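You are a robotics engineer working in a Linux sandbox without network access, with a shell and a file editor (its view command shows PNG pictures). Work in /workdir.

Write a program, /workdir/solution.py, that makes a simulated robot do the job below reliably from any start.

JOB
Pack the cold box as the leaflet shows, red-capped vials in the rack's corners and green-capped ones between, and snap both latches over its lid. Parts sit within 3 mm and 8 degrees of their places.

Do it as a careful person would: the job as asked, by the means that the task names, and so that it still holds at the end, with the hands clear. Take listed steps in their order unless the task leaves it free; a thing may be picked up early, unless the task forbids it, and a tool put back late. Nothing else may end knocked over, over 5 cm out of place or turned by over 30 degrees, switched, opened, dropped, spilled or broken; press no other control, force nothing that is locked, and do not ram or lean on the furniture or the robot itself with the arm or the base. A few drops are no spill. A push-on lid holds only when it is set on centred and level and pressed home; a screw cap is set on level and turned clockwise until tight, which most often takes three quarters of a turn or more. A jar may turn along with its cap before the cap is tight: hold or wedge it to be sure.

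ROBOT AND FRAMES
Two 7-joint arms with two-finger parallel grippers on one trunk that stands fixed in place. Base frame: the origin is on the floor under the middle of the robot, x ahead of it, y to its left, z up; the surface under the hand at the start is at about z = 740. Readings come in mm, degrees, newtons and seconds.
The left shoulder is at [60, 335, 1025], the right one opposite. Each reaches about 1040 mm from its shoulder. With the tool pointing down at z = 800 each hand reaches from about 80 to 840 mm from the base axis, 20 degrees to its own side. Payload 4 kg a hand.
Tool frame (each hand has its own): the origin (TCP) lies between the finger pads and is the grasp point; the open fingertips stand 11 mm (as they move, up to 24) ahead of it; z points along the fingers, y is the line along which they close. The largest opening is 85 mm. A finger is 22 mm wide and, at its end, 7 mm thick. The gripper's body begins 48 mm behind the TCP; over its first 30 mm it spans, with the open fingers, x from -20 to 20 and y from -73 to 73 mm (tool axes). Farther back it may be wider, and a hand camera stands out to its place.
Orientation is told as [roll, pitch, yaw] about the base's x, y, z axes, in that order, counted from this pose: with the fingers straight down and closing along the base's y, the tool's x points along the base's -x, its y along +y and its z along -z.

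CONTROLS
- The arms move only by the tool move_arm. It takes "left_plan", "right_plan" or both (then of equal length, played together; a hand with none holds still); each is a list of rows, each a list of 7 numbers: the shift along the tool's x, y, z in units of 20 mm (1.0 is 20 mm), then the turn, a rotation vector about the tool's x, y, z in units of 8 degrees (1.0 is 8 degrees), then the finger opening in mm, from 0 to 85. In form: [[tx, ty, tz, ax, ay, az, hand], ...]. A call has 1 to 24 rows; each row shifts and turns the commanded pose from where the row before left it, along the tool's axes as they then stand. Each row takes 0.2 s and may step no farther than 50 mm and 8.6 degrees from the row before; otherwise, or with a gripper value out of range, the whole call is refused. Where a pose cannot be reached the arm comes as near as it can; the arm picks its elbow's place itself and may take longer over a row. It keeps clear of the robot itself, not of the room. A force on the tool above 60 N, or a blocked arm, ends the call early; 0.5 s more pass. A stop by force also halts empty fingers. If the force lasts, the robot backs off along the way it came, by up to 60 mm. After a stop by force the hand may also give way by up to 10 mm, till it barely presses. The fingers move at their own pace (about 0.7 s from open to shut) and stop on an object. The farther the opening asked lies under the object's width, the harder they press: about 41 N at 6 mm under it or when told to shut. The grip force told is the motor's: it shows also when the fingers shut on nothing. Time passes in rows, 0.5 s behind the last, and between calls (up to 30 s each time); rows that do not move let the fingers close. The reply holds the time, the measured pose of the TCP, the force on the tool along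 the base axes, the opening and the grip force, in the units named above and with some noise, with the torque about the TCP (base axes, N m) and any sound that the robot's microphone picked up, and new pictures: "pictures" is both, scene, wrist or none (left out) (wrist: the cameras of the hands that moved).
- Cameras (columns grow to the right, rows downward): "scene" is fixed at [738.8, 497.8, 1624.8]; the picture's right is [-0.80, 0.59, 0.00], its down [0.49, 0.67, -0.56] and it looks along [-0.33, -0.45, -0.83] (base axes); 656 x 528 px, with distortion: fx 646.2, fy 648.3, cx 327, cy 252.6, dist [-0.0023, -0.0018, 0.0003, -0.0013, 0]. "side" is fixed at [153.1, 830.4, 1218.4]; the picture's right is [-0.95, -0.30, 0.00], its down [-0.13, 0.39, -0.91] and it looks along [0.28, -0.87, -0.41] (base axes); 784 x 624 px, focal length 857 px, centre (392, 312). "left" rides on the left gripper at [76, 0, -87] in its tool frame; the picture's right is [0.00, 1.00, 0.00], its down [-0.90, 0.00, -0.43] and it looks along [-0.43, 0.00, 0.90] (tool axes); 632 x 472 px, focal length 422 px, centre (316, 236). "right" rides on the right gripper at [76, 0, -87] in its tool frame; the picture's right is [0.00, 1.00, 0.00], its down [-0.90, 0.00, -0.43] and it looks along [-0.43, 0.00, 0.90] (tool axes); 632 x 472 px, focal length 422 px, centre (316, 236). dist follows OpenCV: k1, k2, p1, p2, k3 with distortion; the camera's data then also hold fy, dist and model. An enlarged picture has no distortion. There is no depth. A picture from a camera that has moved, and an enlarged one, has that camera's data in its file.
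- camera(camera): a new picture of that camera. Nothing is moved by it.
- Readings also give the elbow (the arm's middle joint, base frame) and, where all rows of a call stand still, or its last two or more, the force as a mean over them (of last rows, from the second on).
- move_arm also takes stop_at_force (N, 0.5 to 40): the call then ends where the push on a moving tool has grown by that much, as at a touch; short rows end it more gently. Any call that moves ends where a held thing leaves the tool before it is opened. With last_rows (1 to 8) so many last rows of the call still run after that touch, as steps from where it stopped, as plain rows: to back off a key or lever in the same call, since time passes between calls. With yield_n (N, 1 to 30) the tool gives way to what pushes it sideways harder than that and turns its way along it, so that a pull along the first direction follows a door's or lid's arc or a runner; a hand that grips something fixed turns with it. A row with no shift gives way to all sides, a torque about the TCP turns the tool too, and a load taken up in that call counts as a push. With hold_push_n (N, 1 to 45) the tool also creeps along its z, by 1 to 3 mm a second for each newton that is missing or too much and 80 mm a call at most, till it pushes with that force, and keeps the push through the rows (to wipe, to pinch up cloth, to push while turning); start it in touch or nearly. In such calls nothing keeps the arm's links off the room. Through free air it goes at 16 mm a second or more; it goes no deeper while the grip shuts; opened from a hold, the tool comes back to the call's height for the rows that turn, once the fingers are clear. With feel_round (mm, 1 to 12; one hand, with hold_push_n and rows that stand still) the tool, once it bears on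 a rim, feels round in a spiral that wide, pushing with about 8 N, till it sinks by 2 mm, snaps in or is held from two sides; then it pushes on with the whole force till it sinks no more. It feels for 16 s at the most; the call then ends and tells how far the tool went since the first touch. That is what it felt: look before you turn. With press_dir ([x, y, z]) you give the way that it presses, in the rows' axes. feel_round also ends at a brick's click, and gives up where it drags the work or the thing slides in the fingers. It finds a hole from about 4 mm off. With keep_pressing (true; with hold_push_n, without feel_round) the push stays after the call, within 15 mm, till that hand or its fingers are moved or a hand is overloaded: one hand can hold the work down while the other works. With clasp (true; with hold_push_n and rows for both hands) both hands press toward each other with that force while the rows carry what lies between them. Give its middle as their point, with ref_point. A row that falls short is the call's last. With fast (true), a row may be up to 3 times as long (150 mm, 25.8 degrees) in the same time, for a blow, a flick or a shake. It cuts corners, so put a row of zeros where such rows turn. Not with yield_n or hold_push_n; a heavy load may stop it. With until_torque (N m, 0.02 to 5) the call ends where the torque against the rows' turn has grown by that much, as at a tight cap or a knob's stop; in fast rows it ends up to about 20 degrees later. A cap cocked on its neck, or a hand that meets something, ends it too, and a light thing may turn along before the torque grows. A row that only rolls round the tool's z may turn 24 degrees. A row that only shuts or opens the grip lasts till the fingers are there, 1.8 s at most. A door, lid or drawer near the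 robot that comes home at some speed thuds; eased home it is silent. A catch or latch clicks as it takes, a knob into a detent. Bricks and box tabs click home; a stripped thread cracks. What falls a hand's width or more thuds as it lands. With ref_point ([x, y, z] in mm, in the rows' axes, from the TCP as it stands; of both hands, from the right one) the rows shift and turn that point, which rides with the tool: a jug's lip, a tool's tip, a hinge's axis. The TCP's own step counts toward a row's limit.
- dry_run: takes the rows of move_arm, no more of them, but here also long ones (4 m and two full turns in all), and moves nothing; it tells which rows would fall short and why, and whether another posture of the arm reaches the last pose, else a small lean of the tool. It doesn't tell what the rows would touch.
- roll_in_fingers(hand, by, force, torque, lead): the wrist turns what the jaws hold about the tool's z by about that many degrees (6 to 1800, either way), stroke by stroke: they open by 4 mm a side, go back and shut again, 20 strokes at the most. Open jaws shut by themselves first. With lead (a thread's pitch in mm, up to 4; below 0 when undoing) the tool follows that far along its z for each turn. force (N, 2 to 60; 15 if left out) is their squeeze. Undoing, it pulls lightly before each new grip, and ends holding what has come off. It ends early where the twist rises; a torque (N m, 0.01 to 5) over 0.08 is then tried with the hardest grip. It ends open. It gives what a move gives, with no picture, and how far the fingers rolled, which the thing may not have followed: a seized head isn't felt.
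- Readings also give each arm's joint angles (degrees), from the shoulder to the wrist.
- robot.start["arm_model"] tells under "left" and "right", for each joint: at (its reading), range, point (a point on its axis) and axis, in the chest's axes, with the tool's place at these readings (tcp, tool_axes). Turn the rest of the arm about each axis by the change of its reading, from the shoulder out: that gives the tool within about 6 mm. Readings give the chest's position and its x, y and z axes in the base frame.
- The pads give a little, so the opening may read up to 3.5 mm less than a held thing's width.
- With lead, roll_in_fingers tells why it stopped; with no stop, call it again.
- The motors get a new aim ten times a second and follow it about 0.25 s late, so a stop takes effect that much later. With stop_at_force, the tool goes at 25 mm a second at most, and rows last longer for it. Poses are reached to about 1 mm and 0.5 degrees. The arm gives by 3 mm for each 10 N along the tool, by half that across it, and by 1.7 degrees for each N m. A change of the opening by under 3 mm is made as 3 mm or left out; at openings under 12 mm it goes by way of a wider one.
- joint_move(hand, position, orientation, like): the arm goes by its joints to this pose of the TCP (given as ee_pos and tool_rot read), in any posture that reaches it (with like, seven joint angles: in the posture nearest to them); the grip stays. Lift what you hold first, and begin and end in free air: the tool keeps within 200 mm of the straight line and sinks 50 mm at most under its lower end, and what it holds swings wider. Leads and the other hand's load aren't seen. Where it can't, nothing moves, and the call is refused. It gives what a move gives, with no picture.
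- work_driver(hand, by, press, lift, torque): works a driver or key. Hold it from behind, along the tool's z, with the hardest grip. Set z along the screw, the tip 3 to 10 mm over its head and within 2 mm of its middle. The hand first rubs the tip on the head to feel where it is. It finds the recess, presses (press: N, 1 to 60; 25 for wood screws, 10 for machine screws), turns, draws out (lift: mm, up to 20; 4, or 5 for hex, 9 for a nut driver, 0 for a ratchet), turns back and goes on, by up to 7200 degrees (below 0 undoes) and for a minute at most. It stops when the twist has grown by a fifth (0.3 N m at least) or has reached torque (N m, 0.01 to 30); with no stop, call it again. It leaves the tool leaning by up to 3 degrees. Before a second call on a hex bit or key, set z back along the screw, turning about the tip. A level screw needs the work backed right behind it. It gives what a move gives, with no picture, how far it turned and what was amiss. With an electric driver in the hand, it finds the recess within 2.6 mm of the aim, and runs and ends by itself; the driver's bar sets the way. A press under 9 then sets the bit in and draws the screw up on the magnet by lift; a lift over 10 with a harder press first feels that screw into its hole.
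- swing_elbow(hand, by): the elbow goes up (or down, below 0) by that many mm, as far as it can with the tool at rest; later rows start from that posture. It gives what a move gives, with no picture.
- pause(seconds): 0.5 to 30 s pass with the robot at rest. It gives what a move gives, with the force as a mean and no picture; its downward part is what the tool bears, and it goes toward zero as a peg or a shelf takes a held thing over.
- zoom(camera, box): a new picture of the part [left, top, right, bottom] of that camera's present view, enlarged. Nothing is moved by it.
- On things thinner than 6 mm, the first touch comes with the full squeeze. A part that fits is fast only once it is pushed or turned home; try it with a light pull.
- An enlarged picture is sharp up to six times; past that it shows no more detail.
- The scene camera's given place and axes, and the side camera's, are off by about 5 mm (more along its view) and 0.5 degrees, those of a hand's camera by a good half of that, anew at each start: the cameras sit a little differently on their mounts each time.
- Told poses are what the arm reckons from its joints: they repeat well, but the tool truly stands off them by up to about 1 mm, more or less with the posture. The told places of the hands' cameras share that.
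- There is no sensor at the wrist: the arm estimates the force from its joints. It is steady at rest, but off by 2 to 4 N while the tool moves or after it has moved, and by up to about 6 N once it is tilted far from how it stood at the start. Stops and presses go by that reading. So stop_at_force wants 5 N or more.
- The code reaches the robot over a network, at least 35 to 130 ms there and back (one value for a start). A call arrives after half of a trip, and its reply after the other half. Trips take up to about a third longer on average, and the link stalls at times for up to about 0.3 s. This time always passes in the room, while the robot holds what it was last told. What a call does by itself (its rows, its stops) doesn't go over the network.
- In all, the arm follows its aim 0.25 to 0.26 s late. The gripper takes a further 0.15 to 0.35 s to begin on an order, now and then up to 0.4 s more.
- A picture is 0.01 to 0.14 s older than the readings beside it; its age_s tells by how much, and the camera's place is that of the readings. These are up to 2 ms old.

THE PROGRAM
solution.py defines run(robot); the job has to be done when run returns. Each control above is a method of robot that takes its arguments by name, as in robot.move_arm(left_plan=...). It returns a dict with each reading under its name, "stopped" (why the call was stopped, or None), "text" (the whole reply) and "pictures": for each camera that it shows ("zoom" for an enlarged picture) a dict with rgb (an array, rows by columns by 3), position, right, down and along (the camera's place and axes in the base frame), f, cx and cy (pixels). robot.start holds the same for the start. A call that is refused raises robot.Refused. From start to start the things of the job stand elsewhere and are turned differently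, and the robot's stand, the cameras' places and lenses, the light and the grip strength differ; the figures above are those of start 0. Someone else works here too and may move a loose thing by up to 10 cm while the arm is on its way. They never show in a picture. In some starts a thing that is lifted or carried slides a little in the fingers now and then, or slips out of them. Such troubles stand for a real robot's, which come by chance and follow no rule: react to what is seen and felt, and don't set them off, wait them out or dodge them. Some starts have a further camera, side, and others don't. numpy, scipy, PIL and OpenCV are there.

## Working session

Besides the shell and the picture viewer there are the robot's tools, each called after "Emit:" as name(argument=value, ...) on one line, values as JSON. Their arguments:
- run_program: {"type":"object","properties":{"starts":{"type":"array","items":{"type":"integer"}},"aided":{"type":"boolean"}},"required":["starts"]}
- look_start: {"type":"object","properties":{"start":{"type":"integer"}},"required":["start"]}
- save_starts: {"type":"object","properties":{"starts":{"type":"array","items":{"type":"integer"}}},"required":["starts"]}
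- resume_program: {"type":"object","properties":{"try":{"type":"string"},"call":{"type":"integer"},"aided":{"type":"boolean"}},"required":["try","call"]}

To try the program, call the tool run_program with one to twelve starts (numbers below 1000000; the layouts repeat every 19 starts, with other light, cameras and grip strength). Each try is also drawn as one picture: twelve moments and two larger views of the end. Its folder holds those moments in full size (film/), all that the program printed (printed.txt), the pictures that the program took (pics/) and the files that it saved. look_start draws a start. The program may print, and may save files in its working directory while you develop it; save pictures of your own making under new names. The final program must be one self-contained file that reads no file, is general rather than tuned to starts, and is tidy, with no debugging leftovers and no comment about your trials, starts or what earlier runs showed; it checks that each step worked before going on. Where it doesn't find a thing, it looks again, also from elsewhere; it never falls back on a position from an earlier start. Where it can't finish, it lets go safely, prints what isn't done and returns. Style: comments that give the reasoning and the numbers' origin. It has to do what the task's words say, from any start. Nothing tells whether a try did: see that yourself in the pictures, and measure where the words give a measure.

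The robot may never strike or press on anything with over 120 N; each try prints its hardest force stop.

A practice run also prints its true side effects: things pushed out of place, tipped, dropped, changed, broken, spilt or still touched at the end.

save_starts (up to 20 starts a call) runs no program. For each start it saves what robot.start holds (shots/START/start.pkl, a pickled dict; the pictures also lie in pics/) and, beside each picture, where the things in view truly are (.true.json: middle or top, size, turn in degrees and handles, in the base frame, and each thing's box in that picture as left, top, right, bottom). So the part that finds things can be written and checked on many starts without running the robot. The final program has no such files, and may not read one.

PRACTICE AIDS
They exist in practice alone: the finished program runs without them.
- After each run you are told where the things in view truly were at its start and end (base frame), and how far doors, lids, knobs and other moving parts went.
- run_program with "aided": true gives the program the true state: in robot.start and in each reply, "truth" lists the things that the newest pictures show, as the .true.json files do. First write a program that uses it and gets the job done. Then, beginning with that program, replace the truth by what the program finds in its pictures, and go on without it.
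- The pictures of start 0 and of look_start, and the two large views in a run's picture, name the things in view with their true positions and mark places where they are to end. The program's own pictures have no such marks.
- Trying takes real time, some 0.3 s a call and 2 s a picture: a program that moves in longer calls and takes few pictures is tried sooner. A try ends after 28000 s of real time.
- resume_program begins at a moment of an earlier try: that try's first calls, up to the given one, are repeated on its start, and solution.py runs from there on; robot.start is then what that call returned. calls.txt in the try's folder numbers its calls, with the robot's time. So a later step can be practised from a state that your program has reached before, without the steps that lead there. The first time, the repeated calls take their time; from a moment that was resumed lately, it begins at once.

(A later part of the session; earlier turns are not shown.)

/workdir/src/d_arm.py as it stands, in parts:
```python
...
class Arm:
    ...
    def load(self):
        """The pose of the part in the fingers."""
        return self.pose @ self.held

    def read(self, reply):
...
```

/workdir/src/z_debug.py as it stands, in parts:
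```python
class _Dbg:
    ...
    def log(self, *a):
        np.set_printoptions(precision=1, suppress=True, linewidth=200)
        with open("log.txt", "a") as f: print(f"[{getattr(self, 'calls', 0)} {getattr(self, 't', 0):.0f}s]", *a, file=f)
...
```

Emit:
run_program(starts=[9,11,12,13,14,15,16,17,18,19,20,21])

```text
start 9: the program ran to its end; ended at 694 s after 437 calls; force stops 0; side effects: none; picture: runs/015_start9/film.png
truly, at the start (base frame, mm): blue cold box middle [480.0, -73.0, 805.0], turned -89.0 degrees; coolant pack middle [339.0, 266.0, 782.0], turned 1.0 degrees; coolant pack middle [340.0, 213.0, 782.0], turned 1.0 degrees; coolant pack middle [340.0, 160.0, 782.0], turned 1.0 degrees; coolant pack middle [341.0, 107.0, 782.0], turned 1.0 degrees; white vial rack middle [322.0, -74.0, 780.0], turned -89.0 degrees; red-capped vial middle [354.0, -159.0, 767.0], turned -139.0 degrees; green-capped vial middle [352.0, 11.0, 767.0], turned -139.0 degrees; red-capped vial middle [355.0, -204.0, 767.0], turned -99.0 degrees; green-capped vial middle [351.0, 56.0, 767.0], turned -99.0 degrees; green-capped vial middle [295.0, -4.0, 767.0], turned -88.0 degrees; red-capped vial middle [294.0, -163.0, 767.0], turned -160.0 degrees; green-capped vial middle [297.0, 68.0, 767.0], turned 113.0 degrees; red-capped vial middle [310.0, -205.0, 767.0], turned -19.0 degrees; grey inner cover middle [517.0, 137.0, 754.0], turned -18.0 degrees; yellow temperature logger middle [346.0, -355.0, 756.0], turned -105.0 degrees
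truly, at the end (base frame, mm): blue cold box middle [480.0, -73.0, 805.0], turned -89.0 degrees; coolant pack middle [479.0, -19.0, 798.0], turned -179.0 degrees; coolant pack middle [534.0, -72.0, 798.0], turned 91.0 degrees; coolant pack middle [427.0, -73.0, 798.0], turned -89.0 degrees; coolant pack middle [481.0, -127.0, 798.0], turned 0.0 degrees; white vial rack middle [480.0, -72.0, 796.0], turned 1.0 degrees; red-capped vial middle [504.0, -98.0, 787.0], turned 102.0 degrees; green-capped vial middle [480.0, -98.0, 787.0], turned -170.0 degrees; red-capped vial middle [455.0, -97.0, 787.0], turned 3.0 degrees; green-capped vial middle [455.0, -73.0, 787.0], turned 172.0 degrees; green-capped vial middle [480.0, -47.0, 787.0], turned -87.0 degrees; red-capped vial middle [455.0, -48.0, 787.0], turned -113.0 degrees; green-capped vial middle [504.0, -72.0, 787.0], turned -154.0 degrees; red-capped vial middle [504.0, -47.0, 787.0], turned -141.0 degrees; grey inner cover middle [481.0, -72.0, 841.0], turned 1.0 degrees; yellow temperature logger middle [482.0, -71.0, 847.0], turned -59.0 degrees

start 11: the program ran to its end; ended at 652 s after 423 calls; force stops 0; side effects: none; picture: runs/015_start11/film.png
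truly, at the start (base frame, mm): blue cold box middle [539.0, 24.0, 805.0], turned -93.0 degrees; coolant pack middle [421.0, 371.0, 782.0], turned -3.0 degrees; coolant pack middle [418.0, 318.0, 782.0], turned -3.0 degrees; coolant pack middle [415.0, 265.0, 782.0], turned -3.0 degrees; coolant pack middle [412.0, 213.0, 782.0], turned -3.0 degrees; white vial rack middle [381.0, 33.0, 780.0], turned -93.0 degrees; red-capped vial middle [408.0, -54.0, 767.0], turned -143.0 degrees; green-capped vial middle [417.0, 116.0, 767.0], turned -143.0 degrees; red-capped vial middle [405.0, -99.0, 767.0], turned -103.0 degrees; green-capped vial middle [419.0, 161.0, 767.0], turned -103.0 degrees; green-capped vial middle [372.0, 119.0, 767.0], turned -63.0 degrees; red-capped vial middle [363.0, -51.0, 767.0], turned -63.0 degrees; green-capped vial middle [374.0, 164.0, 767.0], turned -23.0 degrees; red-capped vial middle [340.0, -113.0, 767.0], turned 123.0 degrees; grey inner cover middle [587.0, 296.0, 754.0], turned 172.0 degrees; yellow temperature logger middle [362.0, -238.0, 756.0], turned 157.0 degrees
truly, at the end (base frame, mm): blue cold box middle [539.0, 24.0, 805.0], turned -93.0 degrees; coolant pack middle [485.0, 27.0, 798.0], turned -93.0 degrees; coolant pack middle [542.0, 79.0, 798.0], turned 177.0 degrees; coolant pack middle [592.0, 21.0, 798.0], turned 87.0 degrees; coolant pack middle [536.0, -29.0, 798.0], turned -4.0 degrees; white vial rack middle [540.0, 24.0, 796.0], turned 177.0 degrees; red-capped vial middle [564.0, -2.0, 787.0], turned 92.0 degrees; green-capped vial middle [538.0, -1.0, 787.0], turned -174.0 degrees; red-capped vial middle [513.0, 0.0, 787.0], turned 105.0 degrees; green-capped vial middle [514.0, 26.0, 787.0],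 turned 167.0 degrees; green-capped vial middle [541.0, 49.0, 787.0], turned 83.0 degrees; red-capped vial middle [515.0, 51.0, 787.0], turned 142.0 degrees; green-capped vial middle [564.0, 23.0, 787.0], turned 35.0 degrees; red-capped vial middle [566.0, 48.0, 787.0], turned 74.0 degrees; grey inner cover middle [539.0, 24.0, 841.0], turned 177.0 degrees; yellow temperature logger middle [538.0, 24.0, 847.0], turned 158.0 degrees
Not done: the right arm was stopped: stopped in row 5 (right hand): the arm was blocked (upper arm on something outside); the commanded pose is now the measured one

start 12: the program ran to its end; ended at 652 s after 419 calls; force stops 0; side effects: none; picture: runs/015_start12/film.png
truly, at the start (base frame, mm): blue cold box middle [529.0, 83.0, 805.0], turned -88.0 degrees; coolant pack middle [378.0, 417.0, 782.0], turned 2.0 degrees; coolant pack middle [381.0, 364.0, 782.0], turned 2.0 degrees; coolant pack middle [383.0, 311.0, 782.0], turned 2.0 degrees; coolant pack middle [385.0, 258.0, 782.0], turned 2.0 degrees; white vial rack middle [371.0, 77.0, 780.0], turned -88.0 degrees; red-capped vial middle [406.0, -7.0, 767.0], turned -138.0 degrees; green-capped vial middle [399.0, 163.0, 767.0], turned -138.0 degrees; red-capped vial middle [408.0, -52.0, 767.0], turned -98.0 degrees; green-capped vial middle [397.0, 208.0, 767.0], turned -98.0 degrees; green-capped vial middle [341.0, 168.0, 767.0], turned 90.0 degrees; red-capped vial middle [361.0, -9.0, 767.0], turned -58.0 degrees; green-capped vial middle [352.0, 206.0, 767.0], turned -18.0 degrees; red-capped vial middle [363.0, -54.0, 767.0], turned -18.0 degrees; grey inner cover middle [582.0, 392.0, 754.0], turned -19.0 degrees; yellow temperature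 logger middle [375.0, -176.0, 756.0], turned 168.0 degrees
truly, at the end (base frame, mm): blue cold box middle [529.0, 83.0, 805.0], turned -88.0 degrees; coolant pack middle [476.0, 81.0, 798.0], turned -88.0 degrees; coolant pack middle [527.0, 137.0, 798.0], turned 2.0 degrees; coolant pack middle [583.0, 85.0, 798.0], turned 93.0 degrees; coolant pack middle [531.0, 30.0, 798.0], turned 2.0 degrees; white vial rack middle [529.0, 84.0, 796.0], turned -88.0 degrees; red-capped vial middle [555.0, 60.0, 787.0], turned 108.0 degrees; green-capped vial middle [530.0, 59.0, 787.0], turned 178.0 degrees; red-capped vial middle [505.0, 58.0, 787.0], turned 9.0 degrees; green-capped vial middle [503.0, 83.0, 787.0], turned 173.0 degrees; green-capped vial middle [528.0, 108.0, 787.0], turned 93.0 degrees; red-capped vial middle [502.0, 107.0, 787.0], turned 3.0 degrees; green-capped vial middle [553.0, 85.0, 787.0], turned -78.0 degrees; red-capped vial middle [553.0, 110.0, 787.0], turned -57.0 degrees; grey inner cover middle [530.0, 83.0, 841.0], turned 2.0 degrees; yellow temperature logger middle [531.0, 84.0, 847.0], turned 167.0 degrees

start 13: the program ran to its end; ended at 718 s after 460 calls; force stops 0; side effects: none; picture: runs/015_start13/film.png
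truly, at the start (base frame, mm): blue cold box middle [482.0, -20.0, 805.0], turned -90.0 degrees; coolant pack middle [345.0, 320.0, 782.0], turned 0.0 degrees; coolant pack middle [345.0, 267.0, 782.0], turned 0.0 degrees; coolant pack middle [345.0, 214.0, 782.0], turned 0.0 degrees; coolant pack middle [345.0, 161.0, 782.0], turned 0.0 degrees; white vial rack middle [324.0, -20.0, 780.0], turned -90.0 degrees; red-capped vial middle [355.0, -105.0, 767.0], turned -140.0 degrees; green-capped vial middle [366.0, 54.0, 767.0], turned 131.0 degrees; red-capped vial middle [355.0, -150.0, 767.0], turned -100.0 degrees; green-capped vial middle [369.0, 120.0, 767.0], turned 106.0 degrees; green-capped vial middle [310.0, 65.0, 767.0], turned -60.0 degrees; red-capped vial middle [310.0, -105.0, 767.0], turned -60.0 degrees; green-capped vial middle [310.0, 110.0, 767.0], turned -20.0 degrees; red-capped vial middle [310.0, -150.0, 767.0], turned -20.0 degrees; grey inner cover middle [488.0, 259.0, 754.0], turned -28.0 degrees; yellow temperature logger middle [295.0, -216.0, 756.0], turned 43.0 degrees
truly, at the end (base frame, mm): blue cold box middle [482.0, -20.0, 805.0], turned -90.0 degrees; coolant pack middle [482.0, 34.0, 798.0], turned 180.0 degrees; coolant pack middle [535.0, -19.0, 798.0], turned 90.0 degrees; coolant pack middle [428.0, -20.0, 798.0], turned -90.0 degrees; coolant pack middle [481.0, -74.0, 798.0], turned 0.0 degrees; white vial rack middle [482.0, -21.0, 796.0], turned 0.0 degrees; red-capped vial middle [507.0, -46.0, 787.0], turned 106.0 degrees; green-capped vial middle [482.0, -46.0, 787.0], turned 43.0 degrees; red-capped vial middle [457.0, -46.0, 787.0], turned 110.0 degrees; green-capped vial middle [481.0, 5.0, 787.0],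 turned 117.0 degrees; red-capped vial middle [457.0, 4.0, 787.0], turned 135.0 degrees; green-capped vial middle [506.0, -21.0, 787.0], turned -111.0 degrees; red-capped vial middle [506.0, 4.0, 787.0], turned -52.0 degrees; grey inner cover middle [483.0, -19.0, 841.0], turned 0.0 degrees; yellow temperature logger middle [482.0, -19.0, 847.0], turned 43.0 degrees; white cold box lid middle [482.0, -20.0, 880.0], turned -90.0 degrees

start 14: the program ran to its end; ended at 611 s after 386 calls; force stops 0; side effects: none; picture: runs/015_start14/film.png
truly, at the start (base frame, mm): blue cold box middle [432.0, 30.0, 805.0], turned -90.0 degrees; coolant pack middle [295.0, 370.0, 782.0], turned 0.0 degrees; coolant pack middle [295.0, 317.0, 782.0], turned 0.0 degrees; coolant pack middle [295.0, 264.0, 782.0], turned 0.0 degrees; coolant pack middle [295.0, 211.0, 782.0], turned 0.0 degrees; white vial rack middle [274.0, 30.0, 780.0], turned -90.0 degrees; red-capped vial middle [305.0, -55.0, 767.0], turned -140.0 degrees; green-capped vial middle [321.0, 104.0, 767.0], turned -145.0 degrees; red-capped vial middle [305.0, -100.0, 767.0], turned -100.0 degrees; green-capped vial middle [320.0, 178.0, 767.0], turned -148.0 degrees; green-capped vial middle [260.0, 115.0, 767.0], turned -60.0 degrees; red-capped vial middle [260.0, -55.0, 767.0], turned -60.0 degrees; green-capped vial middle [269.0, 172.0, 767.0], turned 116.0 degrees; red-capped vial middle [267.0, -117.0, 767.0], turned 18.0 degrees; grey inner cover middle [446.0, 368.0, 754.0], turned -166.0 degrees; yellow temperature logger middle [268.0, -230.0, 756.0], turned 145.0 degrees
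truly, at the end (base frame, mm): blue cold box middle [432.0, 30.0, 805.0], turned -90.0 degrees; coolant pack middle [486.0, 30.0, 798.0], turned -90.0 degrees; coolant pack middle [432.0, 83.0, 798.0], turned -180.0 degrees; coolant pack middle [378.0, 30.0, 798.0], turned -90.0 degrees; coolant pack middle [432.0, -23.0, 798.0], turned 0.0 degrees; white vial rack middle [431.0, 30.0, 796.0], turned 0.0 degrees; red-capped vial middle [457.0, 5.0, 787.0], turned 101.0 degrees; green-capped vial middle [431.0, 5.0, 787.0], turned 124.0 degrees; red-capped vial middle [407.0, 5.0, 787.0], turned 109.0 degrees; green-capped vial middle [431.0, 55.0, 787.0], turned 118.0 degrees; red-capped vial middle [406.0, 55.0, 787.0], turned 135.0 degrees; green-capped vial middle [456.0, 30.0, 787.0], turned 26.0 degrees; red-capped vial middle [456.0, 56.0, 787.0], turned 62.0 degrees; grey inner cover middle [432.0, 30.0, 841.0], turned 180.0 degrees; yellow temperature logger middle [268.0, -230.0, 756.0], turned 145.0 degrees; white cold box lid middle [430.0, -225.0, 771.0], turned -90.0 degrees
Not done: there is no room to take the temperature logger

start 15: the program ran to its end; ended at 686 s after 444 calls; force stops 0; side effects: none; picture: runs/015_start15/film.png
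truly, at the start (base frame, mm): blue cold box middle [527.0, -75.0, 805.0], turned -89.0 degrees; coolant pack middle [382.0, 262.0, 782.0], turned 1.0 degrees; coolant pack middle [383.0, 209.0, 782.0], turned 1.0 degrees; coolant pack middle [385.0, 156.0, 782.0], turned 1.0 degrees; coolant pack middle [386.0, 103.0, 782.0], turned 1.0 degrees; white vial rack middle [369.0, -78.0, 780.0], turned -89.0 degrees; red-capped vial middle [402.0, -163.0, 767.0], turned -139.0 degrees; green-capped vial middle [398.0, 7.0, 767.0], turned -139.0 degrees; red-capped vial middle [403.0, -208.0, 767.0], turned -99.0 degrees; green-capped vial middle [415.0, 53.0, 767.0], turned -33.0 degrees; green-capped vial middle [353.0, 6.0, 767.0], turned -59.0 degrees; red-capped vial middle [360.0, -145.0, 767.0], turned 27.0 degrees; green-capped vial middle [352.0, 51.0, 767.0], turned -19.0 degrees; red-capped vial middle [358.0, -209.0, 767.0], turned -19.0 degrees; grey inner cover middle [558.0, 152.0, 754.0], turned 33.0 degrees; yellow temperature logger middle [344.0, -273.0, 756.0], turned 2.0 degrees
truly, at the end (base frame, mm): blue cold box middle [527.0, -75.0, 805.0], turned -89.0 degrees; coolant pack middle [526.0, -21.0, 798.0], turned -179.0 degrees; coolant pack middle [581.0, -73.0, 798.0], turned 91.0 degrees; coolant pack middle [474.0, -76.0, 798.0], turned -89.0 degrees; coolant pack middle [529.0, -128.0, 798.0], turned 1.0 degrees; white vial rack middle [528.0, -75.0, 796.0], turned -89.0 degrees; red-capped vial middle [553.0, -99.0, 787.0], turned 104.0 degrees; green-capped vial middle [529.0, -100.0, 787.0], turned 175.0 degrees; red-capped vial middle [503.0, -101.0, 787.0], turned 8.0 degrees; green-capped vial middle [503.0, -76.0, 787.0],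 turned -120.0 degrees; green-capped vial middle [527.0, -50.0, 787.0], turned -26.0 degrees; red-capped vial middle [503.0, -50.0, 787.0], turned -106.0 degrees; green-capped vial middle [553.0, -74.0, 787.0], turned 73.0 degrees; red-capped vial middle [552.0, -49.0, 787.0], turned -51.0 degrees; grey inner cover middle [528.0, -74.0, 841.0], turned 2.0 degrees; yellow temperature logger middle [529.0, -74.0, 847.0], turned 2.0 degrees

start 16: the program ran to its end; ended at 721 s after 440 calls; force stops 0; side effects: none; picture: runs/015_start16/film.png
truly, at the start (base frame, mm): blue cold box middle [533.0, 4.0, 805.0], turned -91.0 degrees; coolant pack middle [402.0, 346.0, 782.0], turned -1.0 degrees; coolant pack middle [401.0, 293.0, 782.0], turned -1.0 degrees; coolant pack middle [400.0, 240.0, 782.0], turned -1.0 degrees; coolant pack middle [399.0, 187.0, 782.0], turned -1.0 degrees; white vial rack middle [375.0, 7.0, 780.0], turned -91.0 degrees; red-capped vial middle [405.0, -79.0, 767.0], turned -141.0 degrees; green-capped vial middle [397.0, 87.0, 767.0], turned 172.0 degrees; red-capped vial middle [404.0, -124.0, 767.0], turned -101.0 degrees; green-capped vial middle [408.0, 136.0, 767.0], turned -101.0 degrees; green-capped vial middle [363.0, 92.0, 767.0], turned -61.0 degrees; red-capped vial middle [360.0, -78.0, 767.0], turned -61.0 degrees; green-capped vial middle [363.0, 137.0, 767.0], turned -21.0 degrees; red-capped vial middle [359.0, -123.0, 767.0], turned -21.0 degrees; grey inner cover middle [575.0, 260.0, 754.0], turned 112.0 degrees; yellow temperature logger middle [341.0, -226.0, 756.0], turned 123.0 degrees
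truly, at the end (base frame, mm): blue cold box middle [533.0, 4.0, 805.0], turned -91.0 degrees; coolant pack middle [534.0, 58.0, 798.0], turned 179.0 degrees; coolant pack middle [587.0, 3.0, 798.0], turned 89.0 degrees; coolant pack middle [480.0, 6.0, 798.0], turned -91.0 degrees; coolant pack middle [533.0, -49.0, 798.0], turned -1.0 degrees; white vial rack middle [533.0, 5.0, 796.0], turned -1.0 degrees; red-capped vial middle [558.0, -21.0, 787.0], turned 100.0 degrees; green-capped vial middle [533.0, -20.0, 787.0], turned 139.0 degrees; red-capped vial middle [508.0, -20.0, 787.0], turned 107.0 degrees; green-capped vial middle [508.0, 5.0, 787.0], turned 168.0 degrees; green-capped vial middle [534.0, 29.0, 787.0], turned 60.0 degrees; red-capped vial middle [509.0, 30.0, 787.0], turned 131.0 degrees; green-capped vial middle [559.0, 4.0, 787.0], turned 41.0 degrees; red-capped vial middle [559.0, 30.0, 787.0], turned -37.0 degrees; grey inner cover middle [533.0, 4.0, 841.0], turned 89.0 degrees; yellow temperature logger middle [533.0, 4.0, 847.0], turned 123.0 degrees

start 17: the program ran to its end; ended at 754 s after 460 calls; force stops 0; side effects: none; picture: runs/015_start17/film.png
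truly, at the start (base frame, mm): blue cold box middle [428.0, -109.0, 805.0], turned -88.0 degrees; coolant pack middle [280.0, 226.0, 782.0], turned 2.0 degrees; coolant pack middle [282.0, 173.0, 782.0], turned 2.0 degrees; coolant pack middle [284.0, 120.0, 782.0], turned 2.0 degrees; coolant pack middle [285.0, 67.0, 782.0], turned 2.0 degrees; white vial rack middle [270.0, -114.0, 780.0], turned -88.0 degrees; red-capped vial middle [320.0, -200.0, 767.0], turned 92.0 degrees; green-capped vial middle [298.0, -28.0, 767.0], turned -138.0 degrees; red-capped vial middle [306.0, -243.0, 767.0], turned -98.0 degrees; green-capped vial middle [309.0, 5.0, 767.0], turned 92.0 degrees; green-capped vial middle [254.0, -30.0, 767.0], turned -58.0 degrees; red-capped vial middle [259.0, -200.0, 767.0], turned -58.0 degrees; green-capped vial middle [252.0, 15.0, 767.0], turned -18.0 degrees; red-capped vial middle [261.0, -245.0, 767.0], turned -18.0 degrees; grey inner cover middle [422.0, 206.0, 754.0], turned 26.0 degrees; yellow temperature logger middle [308.0, -397.0, 756.0], turned 135.0 degrees
truly, at the end (base frame, mm): blue cold box middle [428.0, -109.0, 805.0], turned -88.0 degrees; coolant pack middle [427.0, -55.0, 798.0], turned 1.0 degrees; coolant pack middle [482.0, -107.0, 798.0], turned 92.0 degrees; coolant pack middle [374.0, -111.0, 798.0], turned -88.0 degrees; coolant pack middle [431.0, -163.0, 798.0], turned 1.0 degrees; white vial rack middle [428.0, -109.0, 796.0], turned -178.0 degrees; red-capped vial middle [453.0, -133.0, 787.0], turned -39.0 degrees; green-capped vial middle [429.0, -134.0, 787.0], turned 178.0 degrees; red-capped vial middle [403.0, -135.0, 787.0], turned 8.0 degrees; green-capped vial middle [402.0, -110.0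, 787.0], turned 6.0 degrees; green-capped vial middle [427.0, -84.0, 787.0], turned -26.0 degrees; red-capped vial middle [402.0, -85.0, 787.0], turned 166.0 degrees; green-capped vial middle [453.0, -109.0, 787.0], turned 74.0 degrees; red-capped vial middle [452.0, -84.0, 787.0], turned -139.0 degrees; grey inner cover middle [428.0, -109.0, 841.0], turned 2.0 degrees; yellow temperature logger middle [428.0, -109.0, 847.0], turned -165.0 degrees

start 18: the program ran to its end; ended at 707 s after 454 calls; force stops 0; side effects: none; picture: runs/015_start18/film.png
truly, at the start (base frame, mm): blue cold box middle [531.0, -86.0, 805.0], turned -90.0 degrees; coolant pack middle [395.0, 255.0, 782.0], turned 0.0 degrees; coolant pack middle [395.0, 202.0, 782.0], turned 0.0 degrees; coolant pack middle [395.0, 149.0, 782.0], turned 0.0 degrees; coolant pack middle [395.0, 96.0, 782.0], turned 0.0 degrees; white vial rack middle [373.0, -85.0, 780.0], turned -90.0 degrees; red-capped vial middle [403.0, -170.0, 767.0], turned -140.0 degrees; green-capped vial middle [404.0, 0.0, 767.0], turned -140.0 degrees; red-capped vial middle [403.0, -215.0, 767.0], turned -100.0 degrees; green-capped vial middle [404.0, 45.0, 767.0], turned -100.0 degrees; green-capped vial middle [359.0, 0.0, 767.0], turned -60.0 degrees; red-capped vial middle [343.0, -158.0, 767.0], turned -109.0 degrees; green-capped vial middle [343.0, 55.0, 767.0], turned -102.0 degrees; red-capped vial middle [358.0, -215.0, 767.0], turned -20.0 degrees; grey inner cover middle [573.0, 115.0, 754.0], turned -28.0 degrees; yellow temperature logger middle [346.0, -342.0, 756.0], turned 15.0 degrees
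truly, at the end (base frame, mm): blue cold box middle [531.0, -86.0, 805.0], turned -90.0 degrees; coolant pack middle [531.0, -32.0, 798.0], turned 180.0 degrees; coolant pack middle [585.0, -87.0, 798.0], turned 90.0 degrees; coolant pack middle [531.0, -140.0, 798.0], turned 0.0 degrees; coolant pack middle [477.0, -85.0, 798.0], turned -91.0 degrees; white vial rack middle [531.0, -85.0, 796.0], turned -1.0 degrees; red-capped vial middle [556.0, -111.0, 787.0], turned 100.0 degrees; green-capped vial middle [530.0, -110.0, 787.0], turned -171.0 degrees; red-capped vial middle [505.0, -110.0, 787.0], turned 2.0 degrees; green-capped vial middle [505.0, -85.0, 787.0], turned 170.0 degrees; green-capped vial middle [532.0, -60.0, 787.0], turned 76.0 degrees; red-capped vial middle [506.0, -60.0, 787.0], turned 115.0 degrees; green-capped vial middle [556.0, -85.0, 787.0], turned -12.0 degrees; red-capped vial middle [557.0, -60.0, 787.0], turned -35.0 degrees; grey inner cover middle [531.0, -86.0, 841.0], turned 0.0 degrees; yellow temperature logger middle [532.0, -86.0, 847.0], turned 15.0 degrees

start 19: the program ran to its end; ended at 719 s after 471 calls; force stops 0; side effects: none; picture: runs/015_start19/film.png
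truly, at the start (base frame, mm): blue cold box middle [525.0, 16.0, 805.0], turned -89.0 degrees; coolant pack middle [385.0, 355.0, 782.0], turned 1.0 degrees; coolant pack middle [385.0, 302.0, 782.0], turned 1.0 degrees; coolant pack middle [386.0, 249.0, 782.0], turned 1.0 degrees; coolant pack middle [386.0, 196.0, 782.0], turned 1.0 degrees; white vial rack middle [367.0, 15.0, 780.0], turned -89.0 degrees; red-capped vial middle [402.0, -59.0, 767.0], turned -27.0 degrees; green-capped vial middle [397.0, 100.0, 767.0], turned -139.0 degrees; red-capped vial middle [417.0, -123.0, 767.0], turned -167.0 degrees; green-capped vial middle [397.0, 145.0, 767.0], turned -99.0 degrees; green-capped vial middle [352.0, 100.0, 767.0], turned -59.0 degrees; red-capped vial middle [354.0, -70.0, 767.0], turned -59.0 degrees; green-capped vial middle [364.0, 158.0, 767.0], turned 104.0 degrees; red-capped vial middle [370.0, -117.0, 767.0], turned 44.0 degrees; grey inner cover middle [511.0, 210.0, 754.0], turned 94.0 degrees; yellow temperature logger middle [350.0, -269.0, 756.0], turned 99.0 degrees
truly, at the end (base frame, mm): blue cold box middle [525.0, 16.0, 805.0], turned -89.0 degrees; coolant pack middle [524.0, 70.0, 798.0], turned -179.0 degrees; coolant pack middle [579.0, 17.0, 798.0], turned 90.0 degrees; coolant pack middle [472.0, 16.0, 798.0], turned -89.0 degrees; coolant pack middle [526.0, -37.0, 798.0], turned 1.0 degrees; white vial rack middle [525.0, 17.0, 796.0], turned -89.0 degrees; red-capped vial middle [551.0, -8.0, 787.0], turned -124.0 degrees; green-capped vial middle [525.0, -8.0, 787.0], turned 173.0 degrees; red-capped vial middle [501.0, -9.0, 787.0], turned 74.0 degrees; green-capped vial middle [500.0, 16.0, 787.0], turned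 171.0 degrees; green-capped vial middle [525.0, 41.0, 787.0], turned 80.0 degrees; red-capped vial middle [499.0, 41.0, 787.0], turned -16.0 degrees; green-capped vial middle [550.0, 17.0, 787.0], turned 153.0 degrees; red-capped vial middle [550.0, 42.0, 787.0], turned 0.0 degrees; grey inner cover middle [525.0, 17.0, 841.0], turned 90.0 degrees; yellow temperature logger middle [525.0, 18.0, 847.0], turned 85.0 degrees

start 20: the program ran to its end; ended at 682 s after 422 calls; force stops 0; side effects: none; picture: runs/015_start20/film.png
truly, at the start (base frame, mm): blue cold box middle [432.0, -42.0, 805.0], turned -87.0 degrees; coolant pack middle [278.0, 291.0, 782.0], turned 3.0 degrees; coolant pack middle [280.0, 238.0, 782.0], turned 3.0 degrees; coolant pack middle [283.0, 185.0, 782.0], turned 3.0 degrees; coolant pack middle [286.0, 132.0, 782.0], turned 3.0 degrees; white vial rack middle [275.0, -50.0, 780.0], turned -87.0 degrees; red-capped vial middle [310.0, -133.0, 767.0], turned -137.0 degrees; green-capped vial middle [301.0, 37.0, 767.0], turned -137.0 degrees; red-capped vial middle [328.0, -190.0, 767.0], turned -5.0 degrees; green-capped vial middle [317.0, 77.0, 767.0], turned 140.0 degrees; green-capped vial middle [256.0, 34.0, 767.0], turned -57.0 degrees; red-capped vial middle [265.0, -136.0, 767.0], turned -57.0 degrees; green-capped vial middle [261.0, 74.0, 767.0], turned -171.0 degrees; red-capped vial middle [268.0, -180.0, 767.0], turned -17.0 degrees; grey inner cover middle [492.0, 268.0, 754.0], turned -173.0 degrees; yellow temperature logger middle [306.0, -348.0, 756.0], turned 14.0 degrees
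truly, at the end (base frame, mm): blue cold box middle [432.0, -42.0, 805.0], turned -87.0 degrees; coolant pack middle [430.0, 12.0, 798.0], turned 3.0 degrees; coolant pack middle [486.0, -39.0, 798.0], turned -87.0 degrees; coolant pack middle [379.0, -44.0, 798.0], turned -87.0 degrees; coolant pack middle [434.0, -95.0, 798.0], turned 3.0 degrees; white vial rack middle [433.0, -42.0, 796.0], turned 3.0 degrees; red-capped vial middle [460.0, -65.0, 787.0], turned 108.0 degrees; green-capped vial middle [434.0, -67.0, 787.0], turned 180.0 degrees; red-capped vial middle [410.0, -69.0, 787.0], turned -122.0 degrees; green-capped vial middle [408.0, -43.0, 787.0], turned 50.0 degrees; green-capped vial middle [431.0, -16.0, 787.0], turned -24.0 degrees; red-capped vial middle [407.0, -17.0, 787.0], turned 145.0 degrees; green-capped vial middle [458.0, -40.0, 787.0], turned -78.0 degrees; red-capped vial middle [457.0, -15.0, 787.0], turned -88.0 degrees; grey inner cover middle [433.0, -42.0, 841.0], turned -177.0 degrees; yellow temperature logger middle [433.0, -41.0, 847.0], turned 14.0 degrees

start 21: the program ran to its end; ended at 202 s after 102 calls; force stops 0; side effects: none; picture: runs/015_start21/film.png
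truly, at the start (base frame, mm): blue cold box middle [475.0, -70.0, 805.0], turned -90.0 degrees; coolant pack middle [338.0, 269.0, 782.0], turned 0.0 degrees; coolant pack middle [338.0, 216.0, 782.0], turned 0.0 degrees; coolant pack middle [338.0, 163.0, 782.0], turned 0.0 degrees; coolant pack middle [338.0, 110.0, 782.0], turned 0.0 degrees; white vial rack middle [317.0, -71.0, 780.0], turned -90.0 degrees; red-capped vial middle [348.0, -155.0, 767.0], turned -140.0 degrees; green-capped vial middle [348.0, 15.0, 767.0], turned -140.0 degrees; red-capped vial middle [349.0, -200.0, 767.0], turned -100.0 degrees; green-capped vial middle [348.0, 60.0, 767.0], turned -100.0 degrees; green-capped vial middle [303.0, 14.0, 767.0], turned -60.0 degrees; red-capped vial middle [303.0, -156.0, 767.0], turned -60.0 degrees; green-capped vial middle [303.0, 59.0, 767.0], turned -20.0 degrees; red-capped vial middle [298.0, -220.0, 767.0], turned 65.0 degrees; grey inner cover middle [491.0, 231.0, 754.0], turned 65.0 degrees; yellow temperature logger middle [309.0, -385.0, 756.0], turned -44.0 degrees
truly, at the end (base frame, mm): blue cold box middle [475.0, -70.0, 805.0], turned -90.0 degrees; coolant pack middle [549.0, 353.0, 749.0], turned 73.0 degrees; coolant pack middle [476.0, -17.0, 798.0], turned -180.0 degrees; coolant pack middle [338.0, 138.0, 769.0], turned 0.0 degrees; coolant pack middle [338.0, 80.0, 760.0], turned 0.0 degrees; white vial rack middle [317.0, -71.0, 780.0], turned -90.0 degrees; red-capped vial middle [348.0, -155.0, 767.0], turned -140.0 degrees; green-capped vial middle [336.0, -9.0, 756.0], turned -18.0 degrees; red-capped vial middle [349.0, -200.0, 767.0], turned -100.0 degrees; green-capped vial middle [378.0, 38.0, 756.0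], turned 15.0 degrees; green-capped vial middle [289.0, -10.0, 756.0], turned -3.0 degrees; red-capped vial middle [303.0, -156.0, 767.0], turned -60.0 degrees; green-capped vial middle [304.0, 32.0, 756.0], turned 5.0 degrees; red-capped vial middle [298.0, -220.0, 767.0], turned 65.0 degrees; grey inner cover middle [491.0, 231.0, 754.0], turned 65.0 degrees; yellow temperature logger middle [309.0, -385.0, 756.0], turned -44.0 degrees
Not done: no coolant pack was found
```

```bash
cd /workdir/runs; for s in 9 11 12 13 14 15 16 17 18 19 20 21; do echo "== $s"; grep -E "STOP stopped|SHORT|DROPPED" 015_start$s/log.txt | cut -c1-110 ; grep -E "DROPPED" 015_start$s/log.txt | cut -c60-; grep -c "latch.*click" 015_start$s/log.txt;  awk '/ grasp /{k=$4} / load /{print k, $0}' 015_start$s/log.txt | python3 -c "
import sys,re
for l in sys.stdin:
    m=re.search(r'SLID \[([^\]]*)\]',l)
    if m:
        v=[abs(float(x)) for x in m.group(1).split()]
        if max(v)>2: print('   ',l.strip()[:130])
    elif float(l.split('load ')[1].split()[0])<0.6: print('   ',l.strip())
"; done; tail -8 015_start11/log.txt | cut -c1-250; tail -8 015_start11/joints.txt; tail -4 015_start14/log.txt | cut -c1-300
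```

```text
== 9
2
== 11
[118 224s] STOP stopped in row 15 (left hand): the force on the tool changed by as much as was asked; the comm
[411 652s] STOP stopped in row 5 (right hand): the arm was blocked (upper arm on something outside); the comma
0
== 12
2
    vial [136 237s] load 0.22 SLID [ 0.  -0.1 -5.4 -0.2  0.1 -1.3] [0.95, 189.0, 0.23] 15.2
== 13
2
    coolant [112 210s] load 0.19 SLID [ 0.1 -0.2 -2.4  0.  -0.1 -3.1] [0.86, 67.0, 0.22] 14.7
== 14
[110 192s] STOP stopped in row 15 (left hand): the force on the tool changed by as much as was asked; the comm
0
    coolant [101 179s] load 0.1 SLID [ 0.  -0.6 -1.7 -0.5  0.1  3.7] [0.94, 74.0, 0.2] 14.8
    coolant [126 217s] load 0.07 SLID [ 0.2  0.3 -1.2  0.2 -0.2 -3.8] [0.85, 67.0, 0.21] 14.8
== 15
[385 592s] STOP stopped in row 5 (right hand): the held thing left the tool; the commanded pose is now the mea
[385 592s] DROPPED lid [ 530.4 -330.2  932.1] [  -3.4 -255.4  132.1]
4  132.1]
2
== 16
2
    red-capped [169 299s] load 0.15 SLID [ 0.3  0.1 -2.2  0.2 -0.4  0. ] [0.94, 49.0, 0.17] 14.8
    red-capped [211 372s] load 0.02 SLID [ 0.1 -0.2 -2.9 -0.3 -0.2  0. ] [0.96, 54.0, 0.34] 14.8
== 17
[132 248s] STOP stopped in row 5 (left hand): the held thing left the tool; the commanded pose is now the meas
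[132 248s] DROPPED vial rack [ 270.3 -114.   960.9] [-158.    -0.4  136.6]
   -0.4  136.6]
2
== 18
[88 166s] STOP stopped in row 5 (left hand): the held thing left the tool; the commanded pose is now the measu
[88 166s] DROPPED coolant pack [395.3 155.9 967.9] [-136.9  232.8  136.7]
 232.8  136.7]
2
    vial [154 261s] load 0.09 SLID [-0.  -0.  -8.2 -0.   0.1  0.2] [0.78, 159.0, 0.24] 15.2
== 19
[143 255s] STOP stopped in row 15 (left hand): the force on the tool changed by as much as was asked; the comm
[382 596s] STOP stopped in row 8 (right hand): the held thing left the tool; the commanded pose is now the mea
[382 596s] DROPPED temperature logger [ 451.7 -100.8  916.4] [ -74.6 -117.3  135. ]
] [ -74.6 -117.3  135. ]
2
    vial [148 261s] load 0.42 SLID [ 0.3  0.2 -2.6  0.1 -0.3 -0.2] [0.83, 165.0, 0.24] 15.7
== 20
[138 248s] STOP stopped in row 15 (left hand): the force on the tool changed by as much as was asked; the comm
[375 597s] STOP stopped in row 5 (right hand): the force on the tool changed by as much as was asked; the comm
2
== 21
[44 96s] STOP stopped in row 11 (left hand): the held thing left the tool; the commanded pose is now the measu
[44 96s] DROPPED coolant pack [388.1 165.4 968.9] [-80.4 231.9 137. ]
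1.9 137. ]
0
[393 628s] closed 38.1 [-2.3 -0.9  1.6]
[394 629s] grasped [-0.2  0.   0.  -0.   0.  -0.1] [0.95, 56.0, 0.12]
[398 635s] load 0.95 38.1
[404 640s] settled 5 [-0.5  0.1  0.3] [ 0.1  0.  -0.1]
[405 641s] lowered [ 0.4 -0.2 -0.   0.  -0.1 -0.1] [-0.3 -0.5  1. ]
[408 645s] placed [ 0.3  0.   0.   0.   0.  -0.2] [1.0, 87.0, 0.11]
[410 650s] elbow right -75 -46 [-14.  35. -16.  99. -40.  54. 115.]
[411 652s] STOP stopped in row 5 (right hand): the arm was blocked (upper arm on something outside); the commanded pose is now the measured one [] [ 528.3 -164.   913.8] [ 1.1  4.1 -0.2] 0.0
641.4 right 540.0 25.0 910.0 -90 312.0 -168.0 1320.0 34.0 46.0 -6.0 64.0 4.0 71.0 51.0
642.5 right 540.0 25.0 909.0 -90 312.0 -168.0 1320.0 34.0 46.0 -6.0 64.0 4.0 71.0 51.0
643.9 right 539.0 25.0 938.0 -90 304.0 -169.0 1328.0 34.0 44.0 -4.0 61.0 3.0 75.0 52.0
644.6 right 539.0 25.0 938.0 -90 304.0 -169.0 1328.0 34.0 44.0 -4.0 61.0 3.0 75.0 52.0
646.6 right 531.0 -157.0 933.0 -93 269.0 -324.0 1390.0 3.0 30.0 -12.0 91.0 -10.0 56.0 79.0
648.4 right 529.0 -164.0 924.0 -93 288.0 -424.0 1365.0 -21.0 36.0 -26.0 99.0 -33.0 50.0 110.0
649.6 right 529.0 -164.0 924.0 -93 289.0 -395.0 1372.0 -14.0 35.0 -16.0 99.0 -40.0 54.0 115.0
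651.9 right 528.0 -164.0 914.0 -93 328.0 -472.0 1316.0 -27.0 46.0 -22.0 102.0 -55.0 59.0 138.0
[372 598s] load 0.73 53.2
[373 599s] settled 0 [0.2 0.1 0.4] [-0.2  0.2 -0.1]
[374 602s] lowered [-0.1 -0.5 -0.1  0.1 -0.2 -0.1] [ 0.9  0.4 -0.5]
[377 606s] placed [ 0.1 -0.6 -0.3  0.   0.  -0.3] [1.0, 149.0, 0.11]
```

View /workdir/runs/015_start21/film.png

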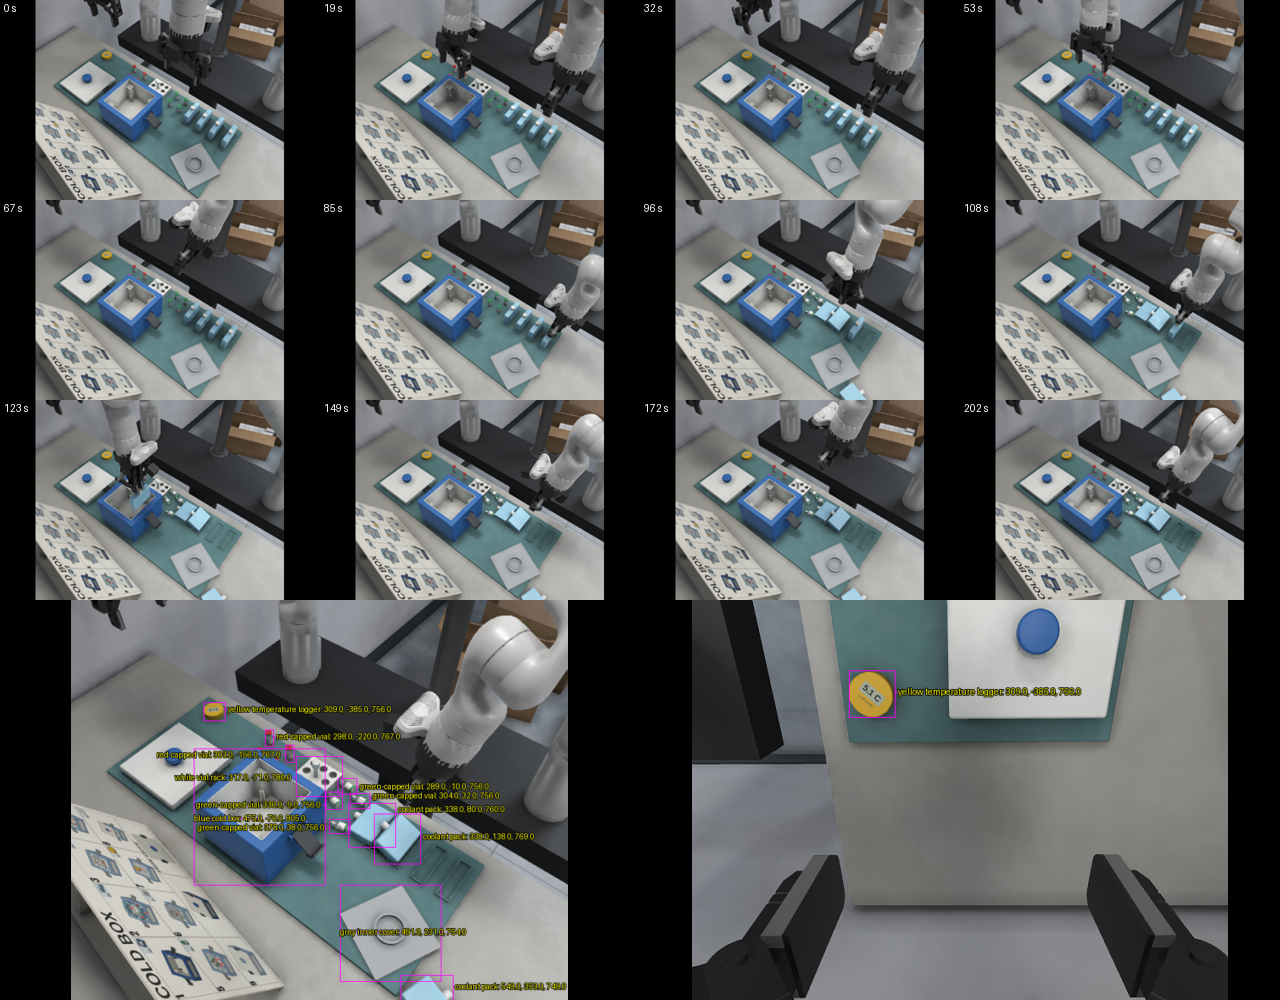

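View /workdir/runs/015_start11/film.png

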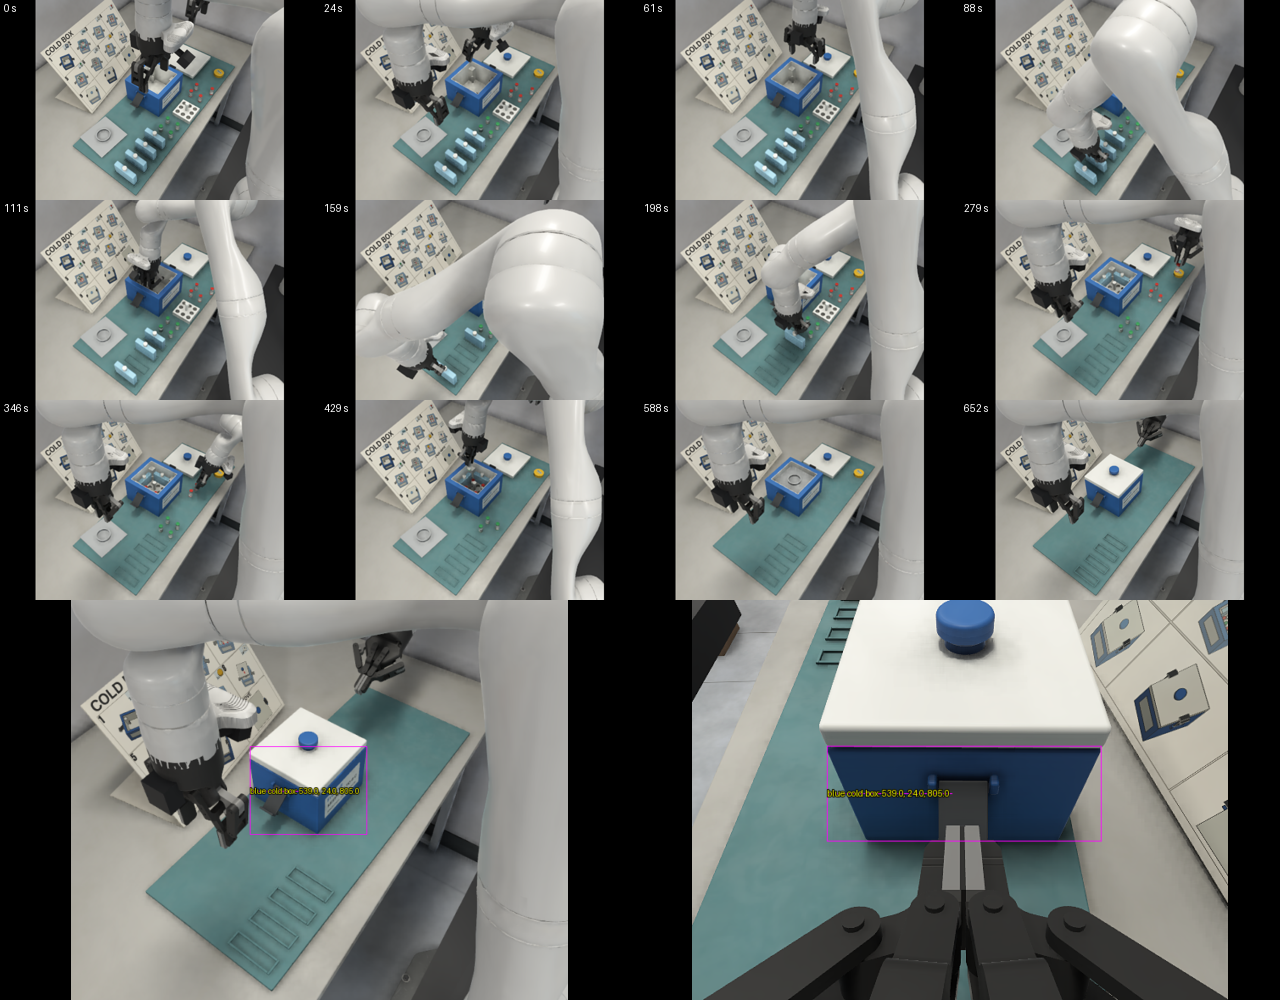

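```bash
cd /workdir && ls shots/11/pics shots/1/pics shots/20/pics shots/30/pics; python3 - <<'E'
import numpy as np,glob,re,pickle
for s in (1,11,20,30):
    st=pickle.load(open(f'shots/{s}/start.pkl','rb')); print(s,{k:np.round(v['position']).tolist() for k,v in st['pictures'].items()})
for d in sorted(glob.glob('runs/01[45]_*')):
    J=[l.split() for l in open(d+'/joints.txt')]
    out=[]
    for arm,sg in (('right',-1),('left',1)):
        A=np.array([[float(x) for x in [l[0]]+l[2:]] for l in J if l[1]==arm]); A=A[A[:,0]>15]
        i=np.argmax(sg*A[:,6]); pre=A[A[:,0]<A[-1,0]-70]
        out.append((arm,A[i,0],A[i,5:8].tolist(),(sg*pre[:,6]).max()))
    L=open(d+'/log.txt').read()
    sv=[l for l in L.split('\n') if ' survey ' in l]
    pts=np.array([[float(a),float(b)] for a,b in re.findall(r'\((-?[\d.]+), (-?[\d.]+), ',sv[1])])
    g=[(m[0],float(m[1]),float(m[2])) for m in re.findall(r'grasp (\S+)[^\[]*\[\s*(-?[\d.]+)\s+(-?[\d.]+)',L)]
    mv=[(k,x,y,round(np.hypot(*(pts-(x,y)).T).min())) for k,x,y in g if np.hypot(*(pts-(x,y)).T).min()>5]
    print(d[5:],out,len(pts),len(g),len(sv),mv)
E
```

```text
shots/1/pics:
000_left.json
000_left.png
000_left.true.json
000_right.json
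000_right.png
000_right.true.json
000_scene.json
000_scene.png
000_scene.true.json
000_side.json
000_side.png
000_side.true.json

shots/11/pics:
000_left.json
000_left.png
000_left.true.json
000_right.json
000_right.png
000_right.true.json
000_scene.json
000_scene.png
000_scene.true.json
000_side.json
000_side.png
000_side.true.json

shots/20/pics:
000_left.json
000_left.png
000_left.true.json
000_right.json
000_right.png
000_right.true.json
000_scene.json
000_scene.png
000_scene.true.json
000_side.json
000_side.png
000_side.true.json

shots/30/pics:
000_left.json
000_left.png
000_left.true.json
000_right.json
000_right.png
000_right.true.json
000_scene.json
000_scene.png
000_scene.true.json
000_side.json
000_side.png
000_side.true.json
1 {'scene': [367.0, 747.0, 1412.0], 'right': [332.0, -209.0, 1207.0], 'left': [367.0, 121.0, 1158.0], 'side': [59.0, 82.0, 1797.0]}
11 {'scene': [151.0, 587.0, 1563.0], 'right': [372.0, -108.0, 1175.0], 'left': [322.0, 229.0, 1203.0], 'side': [-46.0, 1115.0, 1256.0]}
20 {'scene': [15.0, -2.0, 1489.0], 'right': [306.0, -252.0, 1220.0], 'left': [373.0, 102.0, 1152.0], 'side': [359.0, 1124.0, 1442.0]}
30 {'scene': [713.0, 587.0, 1562.0], 'right': [375.0, -93.0, 1128.0], 'left': [309.0, 248.0, 1199.0], 'side': [209.0, 856.0, 1129.0]}
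014_start10 [('right', np.float64(622.1), [393.0, -472.0, 1240.0], np.float64(367.0)), ('left', np.float64(648.5), [365.0, 517.0, 1246.0], np.float64(428.0))] 16 16 2 []
014_start2 [('right', np.float64(652.0), [382.0, -523.0, 1216.0], np.float64(371.0)), ('left', np.float64(116.4), [129.0, 447.0, 1423.0], np.float64(447.0))] 16 17 2 [('vial', 337.9, -48.6, 30)]
014_start3 [('right', np.float64(636.3), [345.0, -499.0, 1285.0], np.float64(359.0)), ('left', np.float64(662.3), [354.0, 462.0, 1295.0], np.float64(456.0))] 16 16 2 []
014_start4 [('right', np.float64(683.0), [322.0, -484.0, 1316.0], np.float64(335.0)), ('left', np.float64(719.0), [401.0, 486.0, 1216.0], np.float64(423.0))] 16 17 3 []
014_start5 [('right', np.float64(700.4), [342.0, -494.0, 1291.0], np.float64(350.0)), ('left', np.float64(148.7), [160.0, 483.0, 1404.0], np.float64(483.0))] 16 16 2 []
014_start6 [('right', np.float64(418.3), [227.0, -368.0, 1409.0], np.float64(342.0)), ('left', np.float64(165.6), [176.0, 558.0, 1359.0], np.float64(558.0))] 16 10 6 []
014_start7 [('right', np.float64(300.8), [243.0, -399.0, 1397.0], np.float64(399.0)), ('left', np.float64(118.4), [151.0, 405.0, 1429.0], np.float64(405.0))] 16 17 2 []
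014_start8 [('right', np.float64(654.2), [310.0, -518.0, 1307.0], np.float64(365.0)), ('left', np.float64(114.8), [121.0, 463.0, 1419.0], np.float64(463.0))] 16 17 2 [('vial', 337.2, 7.5, 31)]
015_start11 [('right', np.float64(651.9), [328.0, -472.0, 1316.0], np.float64(342.0)), ('left', np.float64(157.2), [161.0, 520.0, 1387.0], np.float64(520.0))] 16 16 2 []
015_start12 [('right', np.float64(606.3), [363.0, -455.0, 1289.0], np.float64(325.0)), ('left', np.float64(153.0), [130.0, 506.0, 1401.0], np.float64(506.0))] 16 16 2 []
015_start13 [('right', np.float64(680.6), [396.0, -499.0, 1214.0], np.float64(365.0)), ('left', np.float64(697.1), [318.0, 507.0, 1307.0], np.float64(454.0))] 16 16 2 []
015_start14 [('right', np.float64(306.0), [120.0, -341.0, 1441.0], np.float64(341.0)), ('left', np.float64(581.8), [214.0, 405.0, 1409.0], np.float64(372.0))] 16 14 2 []
015_start15 [('right', np.float64(638.8), [337.0, -514.0, 1283.0], np.float64(405.0)), ('left', np.float64(665.1), [348.0, 470.0, 1298.0], np.float64(413.0))] 16 17 3 []
015_start16 [('right', np.float64(672.2), [327.0, -531.0, 1280.0], np.float64(348.0)), ('left', np.float64(699.8), [336.0, 522.0, 1277.0], np.float64(518.0))] 16 16 2 []
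015_start17 [('right', np.float64(715.9), [387.0, -500.0, 1228.0], np.float64(430.0)), ('left', np.float64(750.2), [329.0, 573.0, 1238.0], np.float64(360.0))] 16 17 3 []
015_start18 [('right', np.float64(659.3), [310.0, -564.0, 1270.0], np.float64(380.0)), ('left', np.float64(685.8), [354.0, 496.0, 1276.0], np.float64(440.0))] 16 17 2 []
015_start19 [('right', np.float64(673.4), [337.0, -511.0, 1285.0], np.float64(356.0)), ('left', np.float64(699.7), [338.0, 487.0, 1298.0], np.float64(469.0))] 16 17 3 [('temperature', 430.8, -138.5, 21)]
015_start20 [('right', np.float64(644.7), [392.0, -496.0, 1224.0], np.float64(355.0)), ('left', np.float64(677.5), [294.0, 564.0, 1285.0], np.float64(366.0))] 16 16 2 []Traceback (most recent call last):
  File "<stdin>", line 10, in <module>
    return umr_maximum(a, axis, None, out, keepdims, initial, where)
ValueError: zero-size array to reduction operation maximum which has no identity
```

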